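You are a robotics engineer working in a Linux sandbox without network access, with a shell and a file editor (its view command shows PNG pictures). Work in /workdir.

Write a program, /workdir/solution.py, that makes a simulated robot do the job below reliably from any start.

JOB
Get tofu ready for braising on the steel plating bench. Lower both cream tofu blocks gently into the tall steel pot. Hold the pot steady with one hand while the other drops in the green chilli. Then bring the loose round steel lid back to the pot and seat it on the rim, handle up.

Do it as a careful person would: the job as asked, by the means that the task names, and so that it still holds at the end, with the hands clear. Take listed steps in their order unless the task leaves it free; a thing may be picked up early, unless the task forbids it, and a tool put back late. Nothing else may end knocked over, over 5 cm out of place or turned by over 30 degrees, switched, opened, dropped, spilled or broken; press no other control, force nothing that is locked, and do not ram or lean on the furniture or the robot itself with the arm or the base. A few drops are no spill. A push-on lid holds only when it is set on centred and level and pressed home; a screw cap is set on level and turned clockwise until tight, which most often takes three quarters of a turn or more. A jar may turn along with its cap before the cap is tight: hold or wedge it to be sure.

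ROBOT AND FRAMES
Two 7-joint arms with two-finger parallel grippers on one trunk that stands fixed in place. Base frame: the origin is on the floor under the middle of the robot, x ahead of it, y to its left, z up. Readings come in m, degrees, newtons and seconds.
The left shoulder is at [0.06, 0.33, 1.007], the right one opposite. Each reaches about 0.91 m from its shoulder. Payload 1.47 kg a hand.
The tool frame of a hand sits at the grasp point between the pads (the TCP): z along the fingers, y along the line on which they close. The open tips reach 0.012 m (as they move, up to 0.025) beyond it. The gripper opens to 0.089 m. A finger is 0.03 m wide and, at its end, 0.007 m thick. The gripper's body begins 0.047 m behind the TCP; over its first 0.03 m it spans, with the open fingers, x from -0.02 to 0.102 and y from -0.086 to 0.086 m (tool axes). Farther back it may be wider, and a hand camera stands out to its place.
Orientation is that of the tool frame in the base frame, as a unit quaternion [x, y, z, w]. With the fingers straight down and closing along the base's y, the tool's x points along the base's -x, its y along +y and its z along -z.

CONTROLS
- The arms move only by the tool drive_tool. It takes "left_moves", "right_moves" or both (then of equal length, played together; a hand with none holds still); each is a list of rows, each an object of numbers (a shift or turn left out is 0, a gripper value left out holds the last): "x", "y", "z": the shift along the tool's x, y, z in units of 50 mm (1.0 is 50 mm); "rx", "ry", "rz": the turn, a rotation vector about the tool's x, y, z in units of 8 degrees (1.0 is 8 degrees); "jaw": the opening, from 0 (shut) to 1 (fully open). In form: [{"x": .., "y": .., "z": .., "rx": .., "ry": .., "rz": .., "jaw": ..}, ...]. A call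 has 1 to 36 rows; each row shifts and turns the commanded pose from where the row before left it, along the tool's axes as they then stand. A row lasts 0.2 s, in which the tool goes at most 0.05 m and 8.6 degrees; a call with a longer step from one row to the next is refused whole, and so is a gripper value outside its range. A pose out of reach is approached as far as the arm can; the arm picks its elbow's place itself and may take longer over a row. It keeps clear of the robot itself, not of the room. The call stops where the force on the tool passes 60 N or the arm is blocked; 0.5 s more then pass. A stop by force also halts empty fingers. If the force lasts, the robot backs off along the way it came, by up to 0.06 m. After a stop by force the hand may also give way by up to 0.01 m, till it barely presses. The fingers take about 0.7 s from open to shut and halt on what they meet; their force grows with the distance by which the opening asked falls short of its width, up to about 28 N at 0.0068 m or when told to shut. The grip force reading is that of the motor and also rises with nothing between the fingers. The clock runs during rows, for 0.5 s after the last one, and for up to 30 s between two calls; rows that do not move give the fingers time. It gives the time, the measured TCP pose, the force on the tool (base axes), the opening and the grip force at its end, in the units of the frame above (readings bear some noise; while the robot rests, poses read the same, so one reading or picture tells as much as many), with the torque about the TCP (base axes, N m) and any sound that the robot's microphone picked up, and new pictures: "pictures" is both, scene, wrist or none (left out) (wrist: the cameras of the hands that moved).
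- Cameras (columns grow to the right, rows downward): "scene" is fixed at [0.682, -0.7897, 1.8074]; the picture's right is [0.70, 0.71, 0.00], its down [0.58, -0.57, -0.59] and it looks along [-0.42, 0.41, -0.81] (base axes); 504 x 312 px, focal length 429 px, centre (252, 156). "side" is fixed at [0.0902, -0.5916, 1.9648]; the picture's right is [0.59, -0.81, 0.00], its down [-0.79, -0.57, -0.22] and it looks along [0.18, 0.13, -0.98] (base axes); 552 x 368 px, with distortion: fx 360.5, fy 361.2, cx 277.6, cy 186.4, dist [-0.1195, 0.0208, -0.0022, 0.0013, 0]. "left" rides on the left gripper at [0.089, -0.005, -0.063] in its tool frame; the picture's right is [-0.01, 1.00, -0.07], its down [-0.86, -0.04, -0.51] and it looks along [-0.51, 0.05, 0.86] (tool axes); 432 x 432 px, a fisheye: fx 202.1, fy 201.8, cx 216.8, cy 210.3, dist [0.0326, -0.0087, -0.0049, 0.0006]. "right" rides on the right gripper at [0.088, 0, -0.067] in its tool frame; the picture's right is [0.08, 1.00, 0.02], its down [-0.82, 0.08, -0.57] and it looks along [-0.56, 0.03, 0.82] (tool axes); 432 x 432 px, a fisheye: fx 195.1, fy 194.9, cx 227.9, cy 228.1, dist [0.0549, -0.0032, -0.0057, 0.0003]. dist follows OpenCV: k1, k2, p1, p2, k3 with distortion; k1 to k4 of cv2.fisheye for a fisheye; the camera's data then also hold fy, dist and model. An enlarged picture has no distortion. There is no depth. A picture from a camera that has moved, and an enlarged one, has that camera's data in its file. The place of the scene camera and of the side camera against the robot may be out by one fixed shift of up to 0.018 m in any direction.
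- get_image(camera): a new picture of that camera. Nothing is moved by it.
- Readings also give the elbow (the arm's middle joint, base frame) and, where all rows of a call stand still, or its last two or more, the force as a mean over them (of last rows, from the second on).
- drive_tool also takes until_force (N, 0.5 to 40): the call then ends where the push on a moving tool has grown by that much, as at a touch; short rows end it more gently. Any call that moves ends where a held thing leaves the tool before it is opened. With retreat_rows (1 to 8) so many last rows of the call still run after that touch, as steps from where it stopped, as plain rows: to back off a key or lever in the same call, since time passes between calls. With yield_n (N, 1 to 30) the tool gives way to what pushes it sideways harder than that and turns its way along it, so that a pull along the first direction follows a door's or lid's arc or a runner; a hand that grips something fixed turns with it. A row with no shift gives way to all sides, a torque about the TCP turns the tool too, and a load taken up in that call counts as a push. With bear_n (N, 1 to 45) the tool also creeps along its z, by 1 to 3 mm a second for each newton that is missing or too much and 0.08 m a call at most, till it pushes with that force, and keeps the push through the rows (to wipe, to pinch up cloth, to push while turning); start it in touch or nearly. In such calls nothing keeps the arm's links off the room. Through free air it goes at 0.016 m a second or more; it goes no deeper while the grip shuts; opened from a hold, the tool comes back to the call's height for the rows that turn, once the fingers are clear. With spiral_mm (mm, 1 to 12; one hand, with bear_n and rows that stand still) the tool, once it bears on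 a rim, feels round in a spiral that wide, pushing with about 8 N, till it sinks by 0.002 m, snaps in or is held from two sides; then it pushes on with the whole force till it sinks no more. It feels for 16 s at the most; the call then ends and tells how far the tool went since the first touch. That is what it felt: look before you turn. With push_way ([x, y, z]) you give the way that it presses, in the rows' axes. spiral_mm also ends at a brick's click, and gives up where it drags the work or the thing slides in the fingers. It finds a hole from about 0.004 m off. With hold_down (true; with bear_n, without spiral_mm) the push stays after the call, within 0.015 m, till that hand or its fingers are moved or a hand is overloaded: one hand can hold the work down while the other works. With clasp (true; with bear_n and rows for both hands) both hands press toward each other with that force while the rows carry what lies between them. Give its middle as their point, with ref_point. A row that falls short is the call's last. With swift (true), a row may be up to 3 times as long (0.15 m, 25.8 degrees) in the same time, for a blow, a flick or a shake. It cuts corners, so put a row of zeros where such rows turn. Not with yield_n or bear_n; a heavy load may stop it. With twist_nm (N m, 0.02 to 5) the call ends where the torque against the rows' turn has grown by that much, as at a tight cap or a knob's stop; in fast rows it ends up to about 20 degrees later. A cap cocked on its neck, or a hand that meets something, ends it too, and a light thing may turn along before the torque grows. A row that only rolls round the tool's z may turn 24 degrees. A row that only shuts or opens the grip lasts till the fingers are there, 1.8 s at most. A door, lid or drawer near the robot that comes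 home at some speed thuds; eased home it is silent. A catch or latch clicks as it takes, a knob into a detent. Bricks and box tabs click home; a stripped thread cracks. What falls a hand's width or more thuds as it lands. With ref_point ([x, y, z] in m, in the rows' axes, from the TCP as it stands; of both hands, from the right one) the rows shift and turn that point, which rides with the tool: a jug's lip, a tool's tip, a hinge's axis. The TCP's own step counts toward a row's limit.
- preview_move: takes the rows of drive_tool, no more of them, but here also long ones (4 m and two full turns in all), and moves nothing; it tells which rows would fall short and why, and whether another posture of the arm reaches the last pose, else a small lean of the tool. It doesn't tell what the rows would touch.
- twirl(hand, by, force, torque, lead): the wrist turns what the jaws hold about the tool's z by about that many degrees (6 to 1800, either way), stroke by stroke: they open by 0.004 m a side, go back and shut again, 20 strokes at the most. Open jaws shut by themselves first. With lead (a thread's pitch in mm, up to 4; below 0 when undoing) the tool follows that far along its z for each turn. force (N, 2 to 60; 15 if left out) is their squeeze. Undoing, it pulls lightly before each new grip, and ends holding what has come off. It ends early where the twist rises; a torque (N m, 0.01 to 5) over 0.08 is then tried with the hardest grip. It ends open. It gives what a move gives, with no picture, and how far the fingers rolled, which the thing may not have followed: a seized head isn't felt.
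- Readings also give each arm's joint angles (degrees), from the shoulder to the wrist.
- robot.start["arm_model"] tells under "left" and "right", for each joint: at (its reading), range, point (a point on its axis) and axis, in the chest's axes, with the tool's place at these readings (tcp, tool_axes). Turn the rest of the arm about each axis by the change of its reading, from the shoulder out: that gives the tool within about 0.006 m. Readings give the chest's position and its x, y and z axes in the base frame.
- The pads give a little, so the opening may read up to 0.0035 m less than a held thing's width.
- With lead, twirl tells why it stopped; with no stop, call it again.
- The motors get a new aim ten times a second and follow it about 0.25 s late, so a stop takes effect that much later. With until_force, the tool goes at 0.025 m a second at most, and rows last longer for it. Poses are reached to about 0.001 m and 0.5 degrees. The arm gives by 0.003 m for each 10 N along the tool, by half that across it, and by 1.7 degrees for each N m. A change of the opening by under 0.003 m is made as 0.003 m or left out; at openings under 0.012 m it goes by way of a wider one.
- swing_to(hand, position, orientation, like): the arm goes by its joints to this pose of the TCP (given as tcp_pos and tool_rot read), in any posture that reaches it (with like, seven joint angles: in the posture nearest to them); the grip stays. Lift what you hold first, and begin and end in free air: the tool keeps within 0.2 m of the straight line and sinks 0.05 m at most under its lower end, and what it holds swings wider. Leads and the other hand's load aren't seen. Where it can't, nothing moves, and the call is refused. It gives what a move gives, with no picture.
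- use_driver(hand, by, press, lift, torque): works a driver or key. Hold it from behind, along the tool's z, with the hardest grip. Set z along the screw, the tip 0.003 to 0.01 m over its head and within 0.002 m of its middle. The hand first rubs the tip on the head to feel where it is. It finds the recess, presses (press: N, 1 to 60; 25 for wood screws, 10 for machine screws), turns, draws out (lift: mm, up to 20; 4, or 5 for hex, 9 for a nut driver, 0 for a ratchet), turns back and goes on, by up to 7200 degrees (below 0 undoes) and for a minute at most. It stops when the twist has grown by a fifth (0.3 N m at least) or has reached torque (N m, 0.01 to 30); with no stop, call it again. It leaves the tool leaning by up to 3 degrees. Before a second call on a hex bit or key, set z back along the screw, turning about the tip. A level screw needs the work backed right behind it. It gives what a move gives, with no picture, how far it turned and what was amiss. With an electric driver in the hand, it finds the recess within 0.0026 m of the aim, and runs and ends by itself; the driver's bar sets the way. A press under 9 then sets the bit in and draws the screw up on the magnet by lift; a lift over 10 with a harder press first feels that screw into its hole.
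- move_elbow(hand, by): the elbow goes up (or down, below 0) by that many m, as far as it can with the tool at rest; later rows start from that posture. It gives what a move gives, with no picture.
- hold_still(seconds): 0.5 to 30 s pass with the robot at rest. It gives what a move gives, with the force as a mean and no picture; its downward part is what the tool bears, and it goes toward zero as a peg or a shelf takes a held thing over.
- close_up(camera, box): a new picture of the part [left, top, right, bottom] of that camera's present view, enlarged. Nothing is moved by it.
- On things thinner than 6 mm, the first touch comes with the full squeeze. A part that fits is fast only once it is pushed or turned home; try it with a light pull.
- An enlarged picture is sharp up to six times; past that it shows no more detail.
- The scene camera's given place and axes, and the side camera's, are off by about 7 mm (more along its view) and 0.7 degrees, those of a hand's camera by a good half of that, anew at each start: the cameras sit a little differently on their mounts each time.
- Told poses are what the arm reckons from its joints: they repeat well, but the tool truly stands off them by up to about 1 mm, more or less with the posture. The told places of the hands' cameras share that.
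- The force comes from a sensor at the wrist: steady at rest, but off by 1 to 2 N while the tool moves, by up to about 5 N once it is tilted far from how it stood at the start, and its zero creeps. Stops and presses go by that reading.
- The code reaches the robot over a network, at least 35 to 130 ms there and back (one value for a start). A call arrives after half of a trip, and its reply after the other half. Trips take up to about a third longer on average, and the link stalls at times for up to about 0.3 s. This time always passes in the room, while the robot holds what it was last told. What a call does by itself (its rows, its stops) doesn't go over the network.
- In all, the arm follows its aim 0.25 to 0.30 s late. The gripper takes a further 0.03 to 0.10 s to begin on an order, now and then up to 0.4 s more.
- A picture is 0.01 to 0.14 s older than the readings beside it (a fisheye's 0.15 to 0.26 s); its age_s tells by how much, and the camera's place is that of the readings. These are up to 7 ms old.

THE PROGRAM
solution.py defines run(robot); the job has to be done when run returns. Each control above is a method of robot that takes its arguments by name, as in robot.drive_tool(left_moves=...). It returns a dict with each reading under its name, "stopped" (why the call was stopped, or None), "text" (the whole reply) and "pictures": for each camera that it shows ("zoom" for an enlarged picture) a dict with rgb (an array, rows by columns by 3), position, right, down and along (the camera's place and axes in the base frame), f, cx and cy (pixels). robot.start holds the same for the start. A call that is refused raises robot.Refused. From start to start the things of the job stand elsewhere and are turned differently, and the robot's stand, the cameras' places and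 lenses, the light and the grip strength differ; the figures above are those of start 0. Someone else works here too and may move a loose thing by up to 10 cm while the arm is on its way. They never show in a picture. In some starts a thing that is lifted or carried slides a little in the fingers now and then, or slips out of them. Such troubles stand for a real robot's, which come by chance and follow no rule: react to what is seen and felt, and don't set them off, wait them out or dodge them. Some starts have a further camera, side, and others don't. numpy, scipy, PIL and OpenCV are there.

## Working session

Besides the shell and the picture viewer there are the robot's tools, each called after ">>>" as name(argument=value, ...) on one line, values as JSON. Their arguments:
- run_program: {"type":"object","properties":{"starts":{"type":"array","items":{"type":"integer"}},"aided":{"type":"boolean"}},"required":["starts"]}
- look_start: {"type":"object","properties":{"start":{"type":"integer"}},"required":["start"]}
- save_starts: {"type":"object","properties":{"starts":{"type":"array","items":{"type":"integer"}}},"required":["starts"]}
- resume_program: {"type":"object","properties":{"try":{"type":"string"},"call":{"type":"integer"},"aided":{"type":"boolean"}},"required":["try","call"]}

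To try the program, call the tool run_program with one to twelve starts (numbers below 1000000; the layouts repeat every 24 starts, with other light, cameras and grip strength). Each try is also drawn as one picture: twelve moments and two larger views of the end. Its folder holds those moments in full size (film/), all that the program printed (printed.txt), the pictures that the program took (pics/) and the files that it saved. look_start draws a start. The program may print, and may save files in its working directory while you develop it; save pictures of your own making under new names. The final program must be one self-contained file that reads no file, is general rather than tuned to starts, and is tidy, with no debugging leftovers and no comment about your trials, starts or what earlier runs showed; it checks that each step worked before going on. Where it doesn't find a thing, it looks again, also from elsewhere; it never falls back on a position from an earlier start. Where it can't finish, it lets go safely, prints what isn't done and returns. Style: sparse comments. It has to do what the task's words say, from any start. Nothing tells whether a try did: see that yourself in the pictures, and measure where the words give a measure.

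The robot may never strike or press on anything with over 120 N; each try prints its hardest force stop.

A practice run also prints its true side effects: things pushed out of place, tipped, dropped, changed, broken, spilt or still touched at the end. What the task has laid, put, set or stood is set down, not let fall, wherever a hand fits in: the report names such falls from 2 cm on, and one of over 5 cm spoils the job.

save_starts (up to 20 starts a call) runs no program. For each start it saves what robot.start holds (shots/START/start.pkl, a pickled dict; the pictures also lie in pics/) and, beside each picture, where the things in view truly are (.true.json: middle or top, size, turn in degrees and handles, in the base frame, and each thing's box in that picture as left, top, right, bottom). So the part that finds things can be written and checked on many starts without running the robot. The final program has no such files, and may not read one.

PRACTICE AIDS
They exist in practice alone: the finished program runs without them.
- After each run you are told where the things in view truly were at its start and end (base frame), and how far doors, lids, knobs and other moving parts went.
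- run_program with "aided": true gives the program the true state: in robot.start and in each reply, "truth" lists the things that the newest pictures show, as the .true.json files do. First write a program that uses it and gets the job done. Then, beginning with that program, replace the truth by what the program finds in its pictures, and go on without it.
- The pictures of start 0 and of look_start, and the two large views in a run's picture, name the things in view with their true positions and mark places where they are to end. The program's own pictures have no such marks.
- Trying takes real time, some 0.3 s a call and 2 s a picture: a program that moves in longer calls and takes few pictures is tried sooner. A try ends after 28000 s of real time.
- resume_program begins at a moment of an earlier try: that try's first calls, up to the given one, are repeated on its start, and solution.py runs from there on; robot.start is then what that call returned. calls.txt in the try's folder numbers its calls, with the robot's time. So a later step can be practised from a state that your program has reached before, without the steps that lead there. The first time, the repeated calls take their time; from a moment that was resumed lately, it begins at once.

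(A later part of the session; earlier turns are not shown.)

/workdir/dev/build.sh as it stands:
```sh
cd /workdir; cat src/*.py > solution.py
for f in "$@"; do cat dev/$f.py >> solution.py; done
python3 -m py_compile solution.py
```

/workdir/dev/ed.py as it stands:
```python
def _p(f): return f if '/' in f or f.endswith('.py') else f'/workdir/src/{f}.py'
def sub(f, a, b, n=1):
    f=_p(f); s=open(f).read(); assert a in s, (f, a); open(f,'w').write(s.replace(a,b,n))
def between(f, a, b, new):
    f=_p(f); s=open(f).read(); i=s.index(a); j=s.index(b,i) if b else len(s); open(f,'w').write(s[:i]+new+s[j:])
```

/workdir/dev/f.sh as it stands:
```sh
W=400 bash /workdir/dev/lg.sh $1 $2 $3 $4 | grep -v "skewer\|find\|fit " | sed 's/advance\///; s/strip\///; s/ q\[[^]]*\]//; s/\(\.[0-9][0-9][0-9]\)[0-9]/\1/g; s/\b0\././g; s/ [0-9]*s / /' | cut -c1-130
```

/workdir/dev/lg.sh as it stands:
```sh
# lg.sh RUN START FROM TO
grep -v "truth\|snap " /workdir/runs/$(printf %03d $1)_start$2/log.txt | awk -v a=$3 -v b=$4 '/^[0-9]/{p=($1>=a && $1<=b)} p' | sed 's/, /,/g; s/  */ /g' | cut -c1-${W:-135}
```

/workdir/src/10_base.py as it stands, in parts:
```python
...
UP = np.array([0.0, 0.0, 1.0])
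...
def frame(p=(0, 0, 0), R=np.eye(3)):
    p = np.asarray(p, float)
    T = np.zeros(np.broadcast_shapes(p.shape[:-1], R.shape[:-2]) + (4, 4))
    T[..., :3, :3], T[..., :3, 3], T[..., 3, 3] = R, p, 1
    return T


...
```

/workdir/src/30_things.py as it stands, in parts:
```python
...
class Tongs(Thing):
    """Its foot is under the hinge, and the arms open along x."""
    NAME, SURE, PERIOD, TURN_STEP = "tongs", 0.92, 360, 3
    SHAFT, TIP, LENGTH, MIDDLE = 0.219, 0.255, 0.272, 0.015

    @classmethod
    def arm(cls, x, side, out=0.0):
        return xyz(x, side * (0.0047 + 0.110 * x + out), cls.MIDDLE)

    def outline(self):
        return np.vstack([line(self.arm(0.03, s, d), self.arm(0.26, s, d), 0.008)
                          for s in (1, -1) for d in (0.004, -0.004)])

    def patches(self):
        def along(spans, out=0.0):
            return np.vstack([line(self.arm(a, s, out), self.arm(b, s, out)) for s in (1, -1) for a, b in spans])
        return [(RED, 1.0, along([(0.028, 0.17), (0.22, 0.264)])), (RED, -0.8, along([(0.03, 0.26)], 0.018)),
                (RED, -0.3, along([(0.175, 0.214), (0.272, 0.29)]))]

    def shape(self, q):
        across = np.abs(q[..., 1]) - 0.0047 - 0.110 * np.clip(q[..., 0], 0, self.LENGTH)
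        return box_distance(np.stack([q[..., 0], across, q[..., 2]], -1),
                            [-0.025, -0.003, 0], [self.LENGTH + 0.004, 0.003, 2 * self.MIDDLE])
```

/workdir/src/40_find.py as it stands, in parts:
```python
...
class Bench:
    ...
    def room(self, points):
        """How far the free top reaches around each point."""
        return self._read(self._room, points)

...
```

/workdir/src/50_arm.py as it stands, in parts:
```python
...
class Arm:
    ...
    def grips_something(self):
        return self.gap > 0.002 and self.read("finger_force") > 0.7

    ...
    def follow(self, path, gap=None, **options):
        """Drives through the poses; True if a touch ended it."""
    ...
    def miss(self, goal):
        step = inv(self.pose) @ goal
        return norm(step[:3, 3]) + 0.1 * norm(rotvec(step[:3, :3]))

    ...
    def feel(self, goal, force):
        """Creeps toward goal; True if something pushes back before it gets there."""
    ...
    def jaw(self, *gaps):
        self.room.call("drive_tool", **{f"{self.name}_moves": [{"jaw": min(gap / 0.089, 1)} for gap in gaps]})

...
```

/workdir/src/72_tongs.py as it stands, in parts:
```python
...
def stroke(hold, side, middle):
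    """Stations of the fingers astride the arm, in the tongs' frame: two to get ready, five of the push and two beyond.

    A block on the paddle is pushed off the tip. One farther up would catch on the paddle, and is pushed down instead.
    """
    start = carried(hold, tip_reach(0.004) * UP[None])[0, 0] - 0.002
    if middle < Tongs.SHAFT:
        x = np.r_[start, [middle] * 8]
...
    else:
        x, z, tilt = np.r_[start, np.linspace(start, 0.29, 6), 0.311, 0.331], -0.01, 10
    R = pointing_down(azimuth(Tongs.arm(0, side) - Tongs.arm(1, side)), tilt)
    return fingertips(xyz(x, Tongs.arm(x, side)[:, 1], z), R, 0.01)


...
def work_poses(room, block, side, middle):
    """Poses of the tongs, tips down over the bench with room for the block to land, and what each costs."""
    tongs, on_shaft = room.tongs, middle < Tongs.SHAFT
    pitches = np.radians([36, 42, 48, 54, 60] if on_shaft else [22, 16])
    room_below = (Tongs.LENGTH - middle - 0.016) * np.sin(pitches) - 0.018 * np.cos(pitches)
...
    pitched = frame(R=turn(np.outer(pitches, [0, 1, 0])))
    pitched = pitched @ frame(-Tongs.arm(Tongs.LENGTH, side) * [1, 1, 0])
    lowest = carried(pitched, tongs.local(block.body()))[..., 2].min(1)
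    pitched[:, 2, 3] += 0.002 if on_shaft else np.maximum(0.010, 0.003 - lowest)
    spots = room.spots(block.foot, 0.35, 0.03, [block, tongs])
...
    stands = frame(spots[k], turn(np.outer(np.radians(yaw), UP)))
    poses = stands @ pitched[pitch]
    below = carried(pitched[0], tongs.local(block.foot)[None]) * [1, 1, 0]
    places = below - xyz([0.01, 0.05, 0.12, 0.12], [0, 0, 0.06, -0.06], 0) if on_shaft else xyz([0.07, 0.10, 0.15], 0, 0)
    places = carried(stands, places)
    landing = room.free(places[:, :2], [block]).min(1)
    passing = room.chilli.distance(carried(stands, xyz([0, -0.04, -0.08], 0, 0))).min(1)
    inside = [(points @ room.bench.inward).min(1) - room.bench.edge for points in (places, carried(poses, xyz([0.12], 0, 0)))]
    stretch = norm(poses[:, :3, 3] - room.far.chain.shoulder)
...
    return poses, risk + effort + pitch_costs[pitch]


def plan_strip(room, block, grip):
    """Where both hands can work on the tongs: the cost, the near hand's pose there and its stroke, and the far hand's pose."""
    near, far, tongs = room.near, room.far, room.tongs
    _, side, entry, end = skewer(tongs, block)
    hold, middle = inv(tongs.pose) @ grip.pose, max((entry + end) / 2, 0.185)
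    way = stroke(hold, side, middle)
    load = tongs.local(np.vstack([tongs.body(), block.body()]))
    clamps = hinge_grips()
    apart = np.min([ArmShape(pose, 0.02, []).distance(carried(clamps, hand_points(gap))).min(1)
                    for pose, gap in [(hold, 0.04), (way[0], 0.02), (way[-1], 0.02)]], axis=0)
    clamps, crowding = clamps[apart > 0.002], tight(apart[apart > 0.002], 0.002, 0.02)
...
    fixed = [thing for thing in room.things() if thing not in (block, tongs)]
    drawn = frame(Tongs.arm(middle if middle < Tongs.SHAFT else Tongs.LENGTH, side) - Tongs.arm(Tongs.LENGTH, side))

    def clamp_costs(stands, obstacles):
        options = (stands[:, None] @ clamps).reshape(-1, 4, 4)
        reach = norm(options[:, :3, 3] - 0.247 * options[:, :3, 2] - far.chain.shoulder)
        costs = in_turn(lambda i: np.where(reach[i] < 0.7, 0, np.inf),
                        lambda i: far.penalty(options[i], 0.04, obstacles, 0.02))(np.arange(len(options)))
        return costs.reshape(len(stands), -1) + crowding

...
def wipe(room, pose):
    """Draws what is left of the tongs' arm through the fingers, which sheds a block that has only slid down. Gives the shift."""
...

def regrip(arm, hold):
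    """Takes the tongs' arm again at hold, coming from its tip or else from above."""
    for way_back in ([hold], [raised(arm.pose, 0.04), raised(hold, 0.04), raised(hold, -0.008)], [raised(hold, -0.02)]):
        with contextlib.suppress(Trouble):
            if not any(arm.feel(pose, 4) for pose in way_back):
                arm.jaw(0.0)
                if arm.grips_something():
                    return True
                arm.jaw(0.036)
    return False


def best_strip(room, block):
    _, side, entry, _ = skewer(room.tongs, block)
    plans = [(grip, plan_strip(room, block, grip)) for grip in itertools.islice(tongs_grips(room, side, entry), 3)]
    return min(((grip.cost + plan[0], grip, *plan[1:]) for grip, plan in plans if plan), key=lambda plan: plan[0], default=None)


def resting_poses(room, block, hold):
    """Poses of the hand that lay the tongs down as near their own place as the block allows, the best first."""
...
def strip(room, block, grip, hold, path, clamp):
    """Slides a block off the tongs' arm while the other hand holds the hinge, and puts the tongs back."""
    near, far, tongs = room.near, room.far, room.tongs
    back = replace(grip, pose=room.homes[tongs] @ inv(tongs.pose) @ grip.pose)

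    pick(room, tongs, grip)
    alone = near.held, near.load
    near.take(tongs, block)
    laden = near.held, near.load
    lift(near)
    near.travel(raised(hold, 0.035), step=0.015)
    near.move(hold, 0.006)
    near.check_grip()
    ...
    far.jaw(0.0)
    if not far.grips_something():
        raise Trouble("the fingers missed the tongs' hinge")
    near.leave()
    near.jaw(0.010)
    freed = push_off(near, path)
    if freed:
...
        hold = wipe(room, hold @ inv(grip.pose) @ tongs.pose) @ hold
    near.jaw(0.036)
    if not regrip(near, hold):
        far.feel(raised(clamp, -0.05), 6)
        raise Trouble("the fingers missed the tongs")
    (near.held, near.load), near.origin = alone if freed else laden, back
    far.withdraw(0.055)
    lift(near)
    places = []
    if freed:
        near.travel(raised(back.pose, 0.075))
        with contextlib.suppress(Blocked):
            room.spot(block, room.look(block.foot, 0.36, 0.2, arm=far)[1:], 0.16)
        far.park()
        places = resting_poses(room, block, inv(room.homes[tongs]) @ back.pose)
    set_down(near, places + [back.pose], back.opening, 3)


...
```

```bash
cd /workdir && cat > dev/e_.py <<'EOF'
from ed import *
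sub('72_tongs', "    back = replace(grip, pose=room.homes[tongs] @ inv(tongs.pose) @ grip.pose)\n", "    in_tongs = inv(tongs.pose) @ grip.pose\n    back = replace(grip, pose=room.homes[tongs] @ in_tongs)\n")
sub('72_tongs', "wipe(room, hold @ inv(grip.pose) @ tongs.pose)", "wipe(room, hold @ inv(in_tongs))")
sub('72_tongs', "resting_poses(room, block, inv(room.homes[tongs]) @ back.pose)", "resting_poses(room, block, in_tongs)")
between('72_tongs', "def regrip(", "def best_strip", '''def regrip(arm, hold):
    """Takes the tongs' arm again at hold, coming along it or else from above."""
    for attempt in range(3):
        with contextlib.suppress(Trouble):
            arm.jaw(0.05 if attempt else 0.036)
            if attempt:
                arm.follow([arm.pose @ frame(-0.06 * UP), hold @ frame(-0.05 * UP)])
                arm.jaw(0.036)
            if not arm.feel(hold @ frame(0.008 * attempt * UP), 4) or arm.miss(hold) < 0.01:
                arm.jaw(0.0)
                if arm.grips_something():
                    return True
    return False


''')
sub('72_tongs', "    near.jaw(0.036)\n    if not regrip", "    if not regrip")
sub('72_tongs', "    hold, middle = inv(tongs.pose) @ grip.pose, max((entry + end) / 2, 0.185)\n", "    hold, middle = inv(tongs.pose) @ grip.pose, np.clip((entry + end) / 2, 0.185, 0.21) if entry < Tongs.SHAFT else None\n")
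sub('72_tongs', "    if middle < Tongs.SHAFT:\n", "    if middle:\n")
sub('72_tongs', "    tongs, on_shaft = room.tongs, middle < Tongs.SHAFT\n", "    tongs, on_shaft = room.tongs, middle is not None\n")
sub('72_tongs', "(Tongs.LENGTH - middle - 0.016)", "(Tongs.LENGTH - (middle or 0) - 0.016)")
sub('72_tongs', "middle if middle < Tongs.SHAFT else Tongs.LENGTH", "middle or Tongs.LENGTH")
sub('30_things', "= 0.219, 0.255", "= 0.224, 0.255")
EOF
cd dev; python3 e_.py; cd ..; bash dev/build.sh hooks world x_var x_all; bash dev/f.sh 103 168 282 296; grep -A3 "^28[7-9] \|^29[0-4] " runs/103_start168/log.txt | grep "find\|snap" | cut -c1-140; sed -n '/^def chilli_into_pot/,$p' src/76_chilli.py
```

```text
284 hold_pot/feel/move l[.396,-.334,.972] F[.2,-.8,.2] g30.5/.0 
285 hold_pot/jaw l[.395,-.334,.970] F[-1.1,1.7,.3] g8.9/28.2 
286 drop_in/travel r[.361,-.469,1.051] F[-.2,-.2,.0] g12.7/.3 
!!! Trying again,since the right hand is empty.
287 recovering/clear_hands/withdraw/jaw l[.395,-.334,.971] F[.3,-.8,.1] g45.1/.1 
288 recovering/clear_hands/withdraw/move l[.398,-.292,1.013] F[.4,-.5,.2] g45.1/.0 
289 recovering/clear_hands/withdraw/park/travel l[.331,.331,1.243] F[.4,-.6,.5] g45.1/.1 
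290 landed_in_pot/locate/inspect/look/travel r[.323,-.487,1.172] F[-.1,-.2,.1] g12.7/.9 
   snap 40 landed_in_pot/locate/inspect/look
   find pot [ 0.3876 -0.4599  0.819 ] y85 =0.67 | [ 0.4801 -0.5863  0.819 ] y17 =0.20
def chilli_into_pot(room):
    near, pot, chilli = room.near, room.pot, room.chilli
    holds = 0

    def green(view):
        floor = level_grid(pot.place(0.02 * UP), 0.07, 0.001)
        return (view.sample(view.tints, view.project(floor))[..., GREEN - CREAM] > 0.15).sum() > 60

    for _ in range(12):
        with recovering(room):
            if landed_in_pot(room, chilli, green):
                room.chilli = None
                return restore(room, pot, slide_pot, 0.018)
            if holds > 2 or next(plan_hold(room, pot), [np.inf])[0] > 5:
                holds = 0
                slide_pot(room, holding_place(room))
                room.locate(pot)
            else:
                room.locate(chilli)
                grip, = few(grips(near, chilli, *chilli_grips(chilli), (0.016, 0.008)), 1, "take the chilli")
                pick(room, chilli, grip, np.arange(grip.width + 0.002, 0.006, -0.0004), 1.4)
                lift(near)
                holds += 1
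                hold_pot(room)
                drop_in(room)
    raise Trouble("every try went wrong")
```

>>> run_program(starts=[123,133,134,121,132], aided=true)

```text
start 123: the program ran to its end; ended at 165 s after 55 calls; force stops 0; side effects: none; picture: runs/104_start123/film.png
truly, at the start (base frame, m): tofu block middle [0.557, -0.275, 0.833]; soup pot middle [0.424, -0.371, 0.908], turned 125.0 degrees; tofu block middle [0.644, -0.175, 0.833]; chilli middle [0.56, -0.065, 0.828], turned 129.0 degrees; pot lid middle [0.262, -0.527, 0.838], turned 159.0 degrees
truly, at the end (base frame, m): tofu block middle [0.506, -0.429, 0.849]; soup pot middle [0.497, -0.441, 0.908], turned 125.0 degrees; tofu block middle [0.625, -0.18, 0.829]; chilli middle [0.56, -0.065, 0.828], turned 129.0 degrees; pot lid middle [0.262, -0.527, 0.838], turned 159.0 degrees; induction plate heat dial middle [0.685, -0.386, 0.855], turned to 210.0 degrees (shut 210.0, open 0.0); tongs middle [0.754, -0.208, 0.838], turned -168.0 degrees; side plate middle [0.736, 0.074, 0.853], turned 115.0 degrees; side plate middle [0.736, 0.073, 0.842], turned -103.0 degrees; side plate middle [0.738, 0.073, 0.832], turned 110.0 degrees
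truly, parts that move: induction plate heat dial turns from 210 (shut) to 0 (open) degrees: 210 at the start, 210 to 210 on the way, 210 at the end
way c6.7 t54 1 0 2 seen off 0.083 tongs off 0.000 landed -0.123 0.023 sides [67. 28. 73. 50.] top 0.051

start 133: the program ran to its end; ended at 125 s after 57 calls; force stops 0; side effects: none; picture: runs/104_start133/film.png
truly, at the start (base frame, m): tofu block middle [0.549, -0.29, 0.831]; soup pot middle [0.422, -0.47, 0.906], turned -57.0 degrees; tofu block middle [0.632, -0.193, 0.832]; chilli middle [0.596, -0.1, 0.826], turned 159.0 degrees; pot lid middle [0.188, -0.627, 0.836], turned -142.0 degrees
truly, at the end (base frame, m): tofu block middle [0.396, -0.459, 0.837]; soup pot middle [0.422, -0.47, 0.906], turned -57.0 degrees; tofu block middle [0.489, -0.231, 0.831]; chilli middle [0.596, -0.1, 0.826], turned 159.0 degrees; pot lid middle [0.188, -0.627, 0.836], turned -142.0 degrees; induction plate heat dial middle [0.677, -0.4, 0.853], turned to 210.0 degrees (shut 210.0, open 0.0); tongs middle [0.74, -0.207, 0.831], turned -171.0 degrees; rice bowl middle [0.385, -0.29, 0.628], turned 98.0 degrees
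truly, parts that move: induction plate heat dial turns from 210 (shut) to 0 (open) degrees: 210 at the start, 210 to 210 on the way, 210 at the end
c6.3 t59 2 2 11 9 10 10 10 9 6 5 seen off 0.007 tongs off 0.000 landed 0.018 0.011 sides [48. 67. 50. 71.] top 0.034

start 134: the program ran to its end; ended at 105 s after 51 calls; force stops 0; side effects: none; picture: runs/104_start134/film.png
truly, at the start (base frame, m): tofu block middle [0.565, -0.299, 0.827]; soup pot middle [0.384, -0.392, 0.902], turned -111.0 degrees; tofu block middle [0.648, -0.2, 0.829]; chilli middle [0.588, -0.092, 0.822], turned -142.0 degrees; pot lid middle [0.12, -0.682, 0.832], turned 57.0 degrees
truly, at the end (base frame, m): tofu block middle [0.37, -0.369, 0.833]; soup pot middle [0.384, -0.392, 0.902], turned -111.0 degrees; tofu block middle [0.634, -0.205, 0.833]; chilli middle [0.588, -0.092, 0.822], turned -142.0 degrees; pot lid middle [0.12, -0.682, 0.832], turned 57.0 degrees; tongs middle [0.763, -0.193, 0.835], turned -144.0 degrees; induction plate heat dial middle [0.692, -0.41, 0.849], turned to 210.0 degrees (shut 210.0, open 0.0); side plate middle [0.735, 0.069, 0.848], turned 169.0 degrees; side plate middle [0.735, 0.069, 0.837], turned -49.0 degrees; side plate middle [0.736, 0.07, 0.826], turned 164.0 degrees; induction plate middle [0.877, -0.466, 0.845], turned -131.0 degrees; sizzle plate middle [0.892, -0.479, 0.896], turned 139.0 degrees
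truly, parts that move: induction plate heat dial turns from 210 (shut) to 0 (open) degrees: 210 at the start, 210 to 210 on the way, 210 at the end
c5.0 t54 2 2 12 11 12 11 18 11 7 6 4 seen off 0.015 tongs off 0.001 landed -0.148 0.061 sides [50. 66. 48. 73.] top 0.054

start 121: the program ran to its end; ended at 110 s after 50 calls; force stops 0; side effects: none; picture: runs/104_start121/film.png
truly, at the start (base frame, m): tofu block middle [0.534, -0.345, 0.827]; soup pot middle [0.403, -0.518, 0.902], turned 144.0 degrees; tofu block middle [0.629, -0.252, 0.827]; chilli middle [0.536, -0.165, 0.822], turned -124.0 degrees; pot lid middle [0.159, -0.637, 0.832], turned 115.0 degrees
truly, at the end (base frame, m): tofu block middle [0.417, -0.506, 0.843]; soup pot middle [0.403, -0.518, 0.902], turned 144.0 degrees; tofu block middle [0.655, -0.203, 0.827]; chilli middle [0.536, -0.165, 0.822], turned -124.0 degrees; pot lid middle [0.159, -0.637, 0.832], turned 115.0 degrees; tongs middle [0.704, -0.31, 0.827], turned -172.0 degrees; induction plate heat dial middle [0.652, -0.466, 0.849], turned to 210.0 degrees (shut 210.0, open 0.0); side plate middle [0.762, -0.002, 0.847], turned -151.0 degrees; side plate middle [0.762, -0.002, 0.836], turned -9.0 degrees; side plate middle [0.763, -0.001, 0.825], turned -156.0 degrees; sizzle board middle [0.945, -0.114, 0.92], turned 155.0 degrees; sizzle board middle [0.944, -0.114, 0.896], turned 154.0 degrees; sizzle board middle [0.944, -0.115, 0.872], turned 154.0 degrees; sizzle board middle [0.944, -0.115, 0.848], turned 154.0 degrees; sizzle board middle [0.945, -0.114, 0.824], turned 154.0 degrees
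truly, parts that move: induction plate heat dial turns from 210 (shut) to 0 (open) degrees: 210 at the start, 210 to 210 on the way, 210 at the end; microwave time dial turns from 0 (shut) to 330 (open) degrees: 0 at the start, 0 to 0 on the way, 0 at the end
c4.9 t54 0 0 0 seen off 0.006 tongs off 0.014 landed -0.016 -0.004 sides [48. 68. 48. 67.] top 0.030

start 132: the program ran to its end; ended at 157 s after 55 calls; force stops 0; side effects: none; picture: runs/104_start132/film.png
truly, at the start (base frame, m): tofu block middle [0.508, -0.411, 0.844]; soup pot middle [0.401, -0.507, 0.919], turned -47.0 degrees; tofu block middle [0.612, -0.323, 0.845]; chilli middle [0.673, -0.225, 0.839], turned -160.0 degrees; pot lid middle [0.1, -0.675, 0.849], turned -179.0 degrees
truly, at the end (base frame, m): tofu block middle [0.337, -0.482, 0.86]; soup pot middle [0.304, -0.51, 0.919], turned -47.0 degrees; tofu block middle [0.647, -0.342, 0.795]; chilli middle [0.673, -0.225, 0.839], turned -160.0 degrees; pot lid middle [0.1, -0.675, 0.849], turned -179.0 degrees; induction plate heat dial middle [0.618, -0.539, 0.866], turned to 210.0 degrees (shut 210.0, open 0.0); tongs middle [0.678, -0.377, 0.845], turned -169.0 degrees; bench cloth middle [0.533, -0.762, 0.831], its own corners [[0.636, -0.729, 0.83], [0.635, -0.729, 0.832], [0.482, -0.855, 0.832], [0.484, -0.857, 0.83]], 53% lying open
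truly, parts that move: induction plate heat dial turns from 210 (shut) to 0 (open) degrees: 210 at the start, 210 to 210 on the way, 210 at the end
way c4.4 t42 1 1 7 5 1 seen off 0.153 tongs off 0.001 landed 0.011 -0.150 sides [28. 68. 28. 68.] top 0.055
```

```bash
cd /workdir; wc -l src/*; cat src/72_tongs.py
```

```text
  142 src/10_base.py
  136 src/15_hand.py
  166 src/20_view.py
  207 src/30_things.py
  170 src/40_find.py
  229 src/50_arm.py
  236 src/60_room.py
  148 src/70_grips.py
   46 src/71_pot.py
  247 src/72_tongs.py
  167 src/74_tofu.py
  125 src/76_chilli.py
   45 src/78_lid.py
   16 src/90_run.py
 2080 total

# ---------------------------------------------------------------- a block that is caught on the tongs

def skewer(tongs, block):
    """Of the arm that lies deepest in the block: how deep, its side, and where along it the block begins and ends."""
    x = np.arange(0.05, Tongs.LENGTH + 0.001, 0.002)
    depths = {side: -block.distance(tongs.place(Tongs.arm(x, side))) for side in (1, -1)}
    side = max(depths, key=lambda s: depths[s].max())
    deepest = depths[side].max()
    return deepest, side, *x[depths[side] > min(deepest, 0) - 0.002][[0, -1]]


def tongs_grips(room, side, entry):
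    x, tilt = choices(np.arange(0.095, min(entry - 0.02, 0.2), 0.006), [0, 10, 20, 30, 40])
    R = pointing_down(azimuth(Tongs.arm(0, side) - Tongs.arm(1, side)), tilt)
    poses = fingertips(Tongs.arm(x, side) * [1, 1, 0] + np.outer(low_tips(tilt), UP), R, 0.004)
    return grips(room.near, room.tongs, poses, 10 * np.abs(x - 0.155) + np.abs(tilt - 10) / 40, 0.004, (0.018, 0.010))


def nudge_tongs(room, block):
    """Swings the tongs' tips a little away from a block that only touches them."""
    tongs, arm = room.tongs, room.near
    _, side, entry, _ = skewer(tongs, block)
    away = np.sign(Tongs.arm(entry, side)[1] - tongs.local(block.foot)[1])
    grip, = few(tongs_grips(room, side, entry), 1, "take the tongs")
    swung = tongs.pose @ frame(R=turn(away * 0.12 * UP)) @ inv(tongs.pose) @ grip.pose
    pick(room, tongs, grip)
    arm.move(raised(swung, 0.002), 0.004)
    let_go(arm, grip.opening)


def hinge_grips():
    """Poses in the tongs' frame that clamp both arms from the side, just ahead of the hinge."""
    way, up = choices([-90, -75, -60, -45, 45, 60, 75, 90], [1, -1])
    z, y = heading(way), np.outer(up, UP)
    return fingertips([0.05, 0, Tongs.MIDDLE] + 0.02 * z, np.stack([np.cross(y, z), y, z], -1), 0.018)


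def stroke(hold, side, middle):
    """Stations of the fingers astride the arm, in the tongs' frame: two to get ready, five of the push and two beyond.

    A block on the paddle is pushed off the tip. One farther up would catch on the paddle, and is pushed down instead.
    """
    start = carried(hold, tip_reach(0.004) * UP[None])[0, 0] - 0.002
    if middle:
        x = np.r_[start, [middle] * 8]
        z, tilt = np.r_[0.045, np.linspace(0.045, -0.018, 6), -0.025, -0.032], np.r_[[0] * 7, 4, 8]
    else:
        x, z, tilt = np.r_[start, np.linspace(start, 0.29, 6), 0.311, 0.331], -0.01, 10
    R = pointing_down(azimuth(Tongs.arm(0, side) - Tongs.arm(1, side)), tilt)
    return fingertips(xyz(x, Tongs.arm(x, side)[:, 1], z), R, 0.01)


def above_bench(room, poses):
    lowest = carried(poses, hand_points(0.01)[:60])[..., 2].min(-1)
    return raised(poses, np.maximum(room.height + 0.004 - lowest, 0)[:, None])


def work_poses(room, block, side, middle):
    """Poses of the tongs, tips down over the bench with room for the block to land, and what each costs."""
    tongs, on_shaft = room.tongs, middle is not None
    pitches = np.radians([36, 42, 48, 54, 60] if on_shaft else [22, 16])
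    room_below = (Tongs.LENGTH - (middle or 0) - 0.016) * np.sin(pitches) - 0.018 * np.cos(pitches)
    pitch_costs = pitches + 400 * np.clip(0.032 - room_below, 0, None) if on_shaft else np.array([0, 0.5])
    pitched = frame(R=turn(np.outer(pitches, [0, 1, 0])))
    pitched = pitched @ frame(-Tongs.arm(Tongs.LENGTH, side) * [1, 1, 0])
    lowest = carried(pitched, tongs.local(block.body()))[..., 2].min(1)
    pitched[:, 2, 3] += 0.002 if on_shaft else np.maximum(0.010, 0.003 - lowest)
    spots = room.spots(block.foot, 0.35, 0.03, [block, tongs])
    k, yaw, pitch = choices(np.arange(len(spots)), tongs.yaw + np.arange(-120, 121, 15), np.arange(len(pitches)))
    stands = frame(spots[k], turn(np.outer(np.radians(yaw), UP)))
    poses = stands @ pitched[pitch]
    below = carried(pitched[0], tongs.local(block.foot)[None]) * [1, 1, 0]
    places = below - xyz([0.01, 0.05, 0.12, 0.12], [0, 0, 0.06, -0.06], 0) if on_shaft else xyz([0.07, 0.10, 0.15], 0, 0)
    places = carried(stands, places)
    landing = room.free(places[:, :2], [block]).min(1)
    passing = room.chilli.distance(carried(stands, xyz([0, -0.04, -0.08], 0, 0))).min(1)
    inside = [(points @ room.bench.inward).min(1) - room.bench.edge for points in (places, carried(poses, xyz([0.12], 0, 0)))]
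    stretch = norm(poses[:, :3, 3] - room.far.chain.shoulder)
    risk = tight(landing, 0.04, 0.09) + tight(passing, 0.04, 0.075) + 80 * np.maximum(np.subtract(0.05, inside), 0).sum(0)
    effort = tight(0.9 - stretch, 0, 0.25) + norm(spots[k] - block.foot) + ((yaw - tongs.yaw) / 120)**2
    return poses, risk + effort + pitch_costs[pitch]


def plan_strip(room, block, grip):
    """Where both hands can work on the tongs: the cost, the near hand's pose there and its stroke, and the far hand's pose."""
    near, far, tongs = room.near, room.far, room.tongs
    _, side, entry, end = skewer(tongs, block)
    hold, middle = inv(tongs.pose) @ grip.pose, np.clip((entry + end) / 2, 0.185, 0.21) if entry < Tongs.SHAFT else None
    way = stroke(hold, side, middle)
    load = tongs.local(np.vstack([tongs.body(), block.body()]))
    clamps = hinge_grips()
    apart = np.min([ArmShape(pose, 0.02, []).distance(carried(clamps, hand_points(gap))).min(1)
                    for pose, gap in [(hold, 0.04), (way[0], 0.02), (way[-1], 0.02)]], axis=0)
    clamps, crowding = clamps[apart > 0.002], tight(apart[apart > 0.002], 0.002, 0.02)
    poses, cost = work_poses(room, block, side, middle)
    fixed = [thing for thing in room.things() if thing not in (block, tongs)]
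    drawn = frame(Tongs.arm(middle or Tongs.LENGTH, side) - Tongs.arm(Tongs.LENGTH, side))

    def clamp_costs(stands, obstacles):
        options = (stands[:, None] @ clamps).reshape(-1, 4, 4)
        reach = norm(options[:, :3, 3] - 0.247 * options[:, :3, 2] - far.chain.shoulder)
        costs = in_turn(lambda i: np.where(reach[i] < 0.7, 0, np.inf),
                        lambda i: far.penalty(options[i], 0.04, obstacles, 0.02))(np.arange(len(options)))
        return costs.reshape(len(stands), -1) + crowding

    found = ranked(cost, in_turn(lambda some: near.penalty(above_bench(room, poses[some] @ way[-1]), 0.03, fixed) / 2,
                                 lambda some: near.penalty(poses[some] @ way[1], 0.03, fixed, 0) / 2,
                                 lambda some: near.penalty(poses[some] @ hold, 0.03, fixed, load=carried(inv(hold), load)),
                                 lambda some: clamp_costs(poses[some], fixed).min(1, initial=np.inf)), 60)
    plan = (np.inf,)
    for total, best in itertools.islice(found, 50):
        if total + 1 > plan[0]:
            break
        start, path = poses[best] @ hold, above_bench(room, poses[best] @ way)
        shapes = [near.shape(pose, 0.02) for pose in (start, path[0], path[-1])]
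        costs = clamp_costs(poses[best] @ np.stack([np.eye(4), drawn]), fixed + shapes).max(0)
        total, clamp = total + costs.min(), poses[best] @ clamps[costs.argmin()]
        if total < plan[0] and far.route(far.pose, far.joints, clamp @ frame(-0.06 * UP), 0.055, obstacles=fixed + shapes[:1]) is None:
            total += 1.5
        if total < plan[0]:
            plan = total, start, path, clamp
    return plan if np.isfinite(plan[0]) else None


def push_off(arm, path):
    """Pushes the block off the arm; False if it holds fast.

    The stroke is brisk, since tofu stretches under a slow push. Short jerks follow if a corner still clings.
    """
    def push():
        return (rest - arm.read("ft_force")) @ along

    along = unit((path[-1] - path[1])[:3, 3])
    rest = arm.read("ft_force")
    with contextlib.suppress(Trouble):
        arm.move(path[0], 0.015)
        arm.move(path[1], 0.015)
        rest = arm.read("ft_force")
        for stations in [2, 3, 4, 5, 6], [6], [5, 7], [7], [6, 8], [8], [6, 8], [8]:
            with contextlib.suppress(Dropped):
                arm.follow(path[stations])
            if push() < 2:
                return True
            if push() > 42:
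                break
    for pose in straight(arm.pose, path[1], 0.008):
        if push() > 1:
            with contextlib.suppress(Trouble):
                arm.move(pose)
    return False


def wipe(room, pose):
    """Draws what is left of the tongs' arm through the fingers, which sheds a block that has only slid down. Gives the shift."""
    x, y, _ = carried(inv(pose) @ room.near.pose, tip_reach(0.01) * UP[None])[0]
    ends = carried(pose, Tongs.arm(np.array([x, max(x, Tongs.LENGTH - 0.01)]), np.sign(y)))
    before = room.far.pose
    with contextlib.suppress(Trouble):
        room.far.move(frame(ends[0] - ends[1]) @ before, 0.015)
    return room.far.pose @ inv(before)


def regrip(arm, hold):
    """Takes the tongs' arm again at hold, coming along it or else from above."""
    for attempt in range(3):
        with contextlib.suppress(Trouble):
            arm.jaw(0.05 if attempt else 0.036)
            if attempt:
                arm.follow([arm.pose @ frame(-0.06 * UP), hold @ frame(-0.05 * UP)])
                arm.jaw(0.036)
            if not arm.feel(hold @ frame(0.008 * attempt * UP), 4) or arm.miss(hold) < 0.01:
                arm.jaw(0.0)
                if arm.grips_something():
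                    return True
    return False


def best_strip(room, block):
    _, side, entry, _ = skewer(room.tongs, block)
    plans = [(grip, plan_strip(room, block, grip)) for grip in itertools.islice(tongs_grips(room, side, entry), 3)]
    return min(((grip.cost + plan[0], grip, *plan[1:]) for grip, plan in plans if plan), key=lambda plan: plan[0], default=None)


def resting_poses(room, block, hold):
    """Poses of the hand that lay the tongs down as near their own place as the block allows, the best first."""
    tongs, arm = room.tongs, room.near
    x, y, yaw = choices(*[np.arange(-0.12, 0.121, 0.015)] * 2, np.arange(-40, 41, 8))
    poses = room.homes[tongs] @ frame(xyz(x, y, 0), turn(np.outer(np.radians(yaw), UP)))
    body = tongs.local(tongs.body())
    points = carried(poses, body)
    away, free = norm(points - carried(room.homes[tongs], body)).mean(1), room.free(points, [block]).min(1)
    cost = 60 * away + tight(block.distance(points).min(1), 0.012, 0.035)
    cost[free < min(0.004, free[away.argmin()])] = np.inf
    found = ranked(cost, lambda some: arm.penalty(poses[some] @ hold, 0.014, arm.obstacles()) / 4)
    return [poses[k] @ hold for _, k in itertools.islice(found, 4)]


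def strip(room, block, grip, hold, path, clamp):
    """Slides a block off the tongs' arm while the other hand holds the hinge, and puts the tongs back."""
    near, far, tongs = room.near, room.far, room.tongs
    in_tongs = inv(tongs.pose) @ grip.pose
    back = replace(grip, pose=room.homes[tongs] @ in_tongs)

    pick(room, tongs, grip)
    alone = near.held, near.load
    near.take(tongs, block)
    laden = near.held, near.load
    lift(near)
    near.travel(raised(hold, 0.035), step=0.015)
    near.move(hold, 0.006)
    near.check_grip()
    far.travel(clamp @ frame(-0.06 * UP), gap=0.055)
    far.feel(clamp, 5)
    far.jaw(0.0)
    if not far.grips_something():
        raise Trouble("the fingers missed the tongs' hinge")
    near.leave()
    near.jaw(0.010)
    freed = push_off(near, path)
    if freed:
        block.foot = at_height(near.pose[:3, 3] + 0.06 * unit((path[-1] - path[1])[:3, 3]), room.height)
        hold = wipe(room, hold @ inv(in_tongs)) @ hold
    if not regrip(near, hold):
        far.feel(raised(clamp, -0.05), 6)
        raise Trouble("the fingers missed the tongs")
    (near.held, near.load), near.origin = alone if freed else laden, back
    far.withdraw(0.055)
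    lift(near)
    places = []
    if freed:
        near.travel(raised(back.pose, 0.075))
        with contextlib.suppress(Blocked):
            room.spot(block, room.look(block.foot, 0.36, 0.2, arm=far)[1:], 0.16)
        far.park()
        places = resting_poses(room, block, in_tongs)
    set_down(near, places + [back.pose], back.opening, 3)


def carry_tongs(room, target):
    options = heapq.merge(*[tongs_grips(room, side, Tongs.LENGTH) for side in (1, -1)], key=lambda grip: grip.cost)
    grip, = few(options, 1, "take the tongs")
    there = target @ inv(room.tongs.pose) @ grip.pose
    pick(room, room.tongs, grip)
    lift(room.near)
    set_down(room.near, [there], grip.opening, 3)
```

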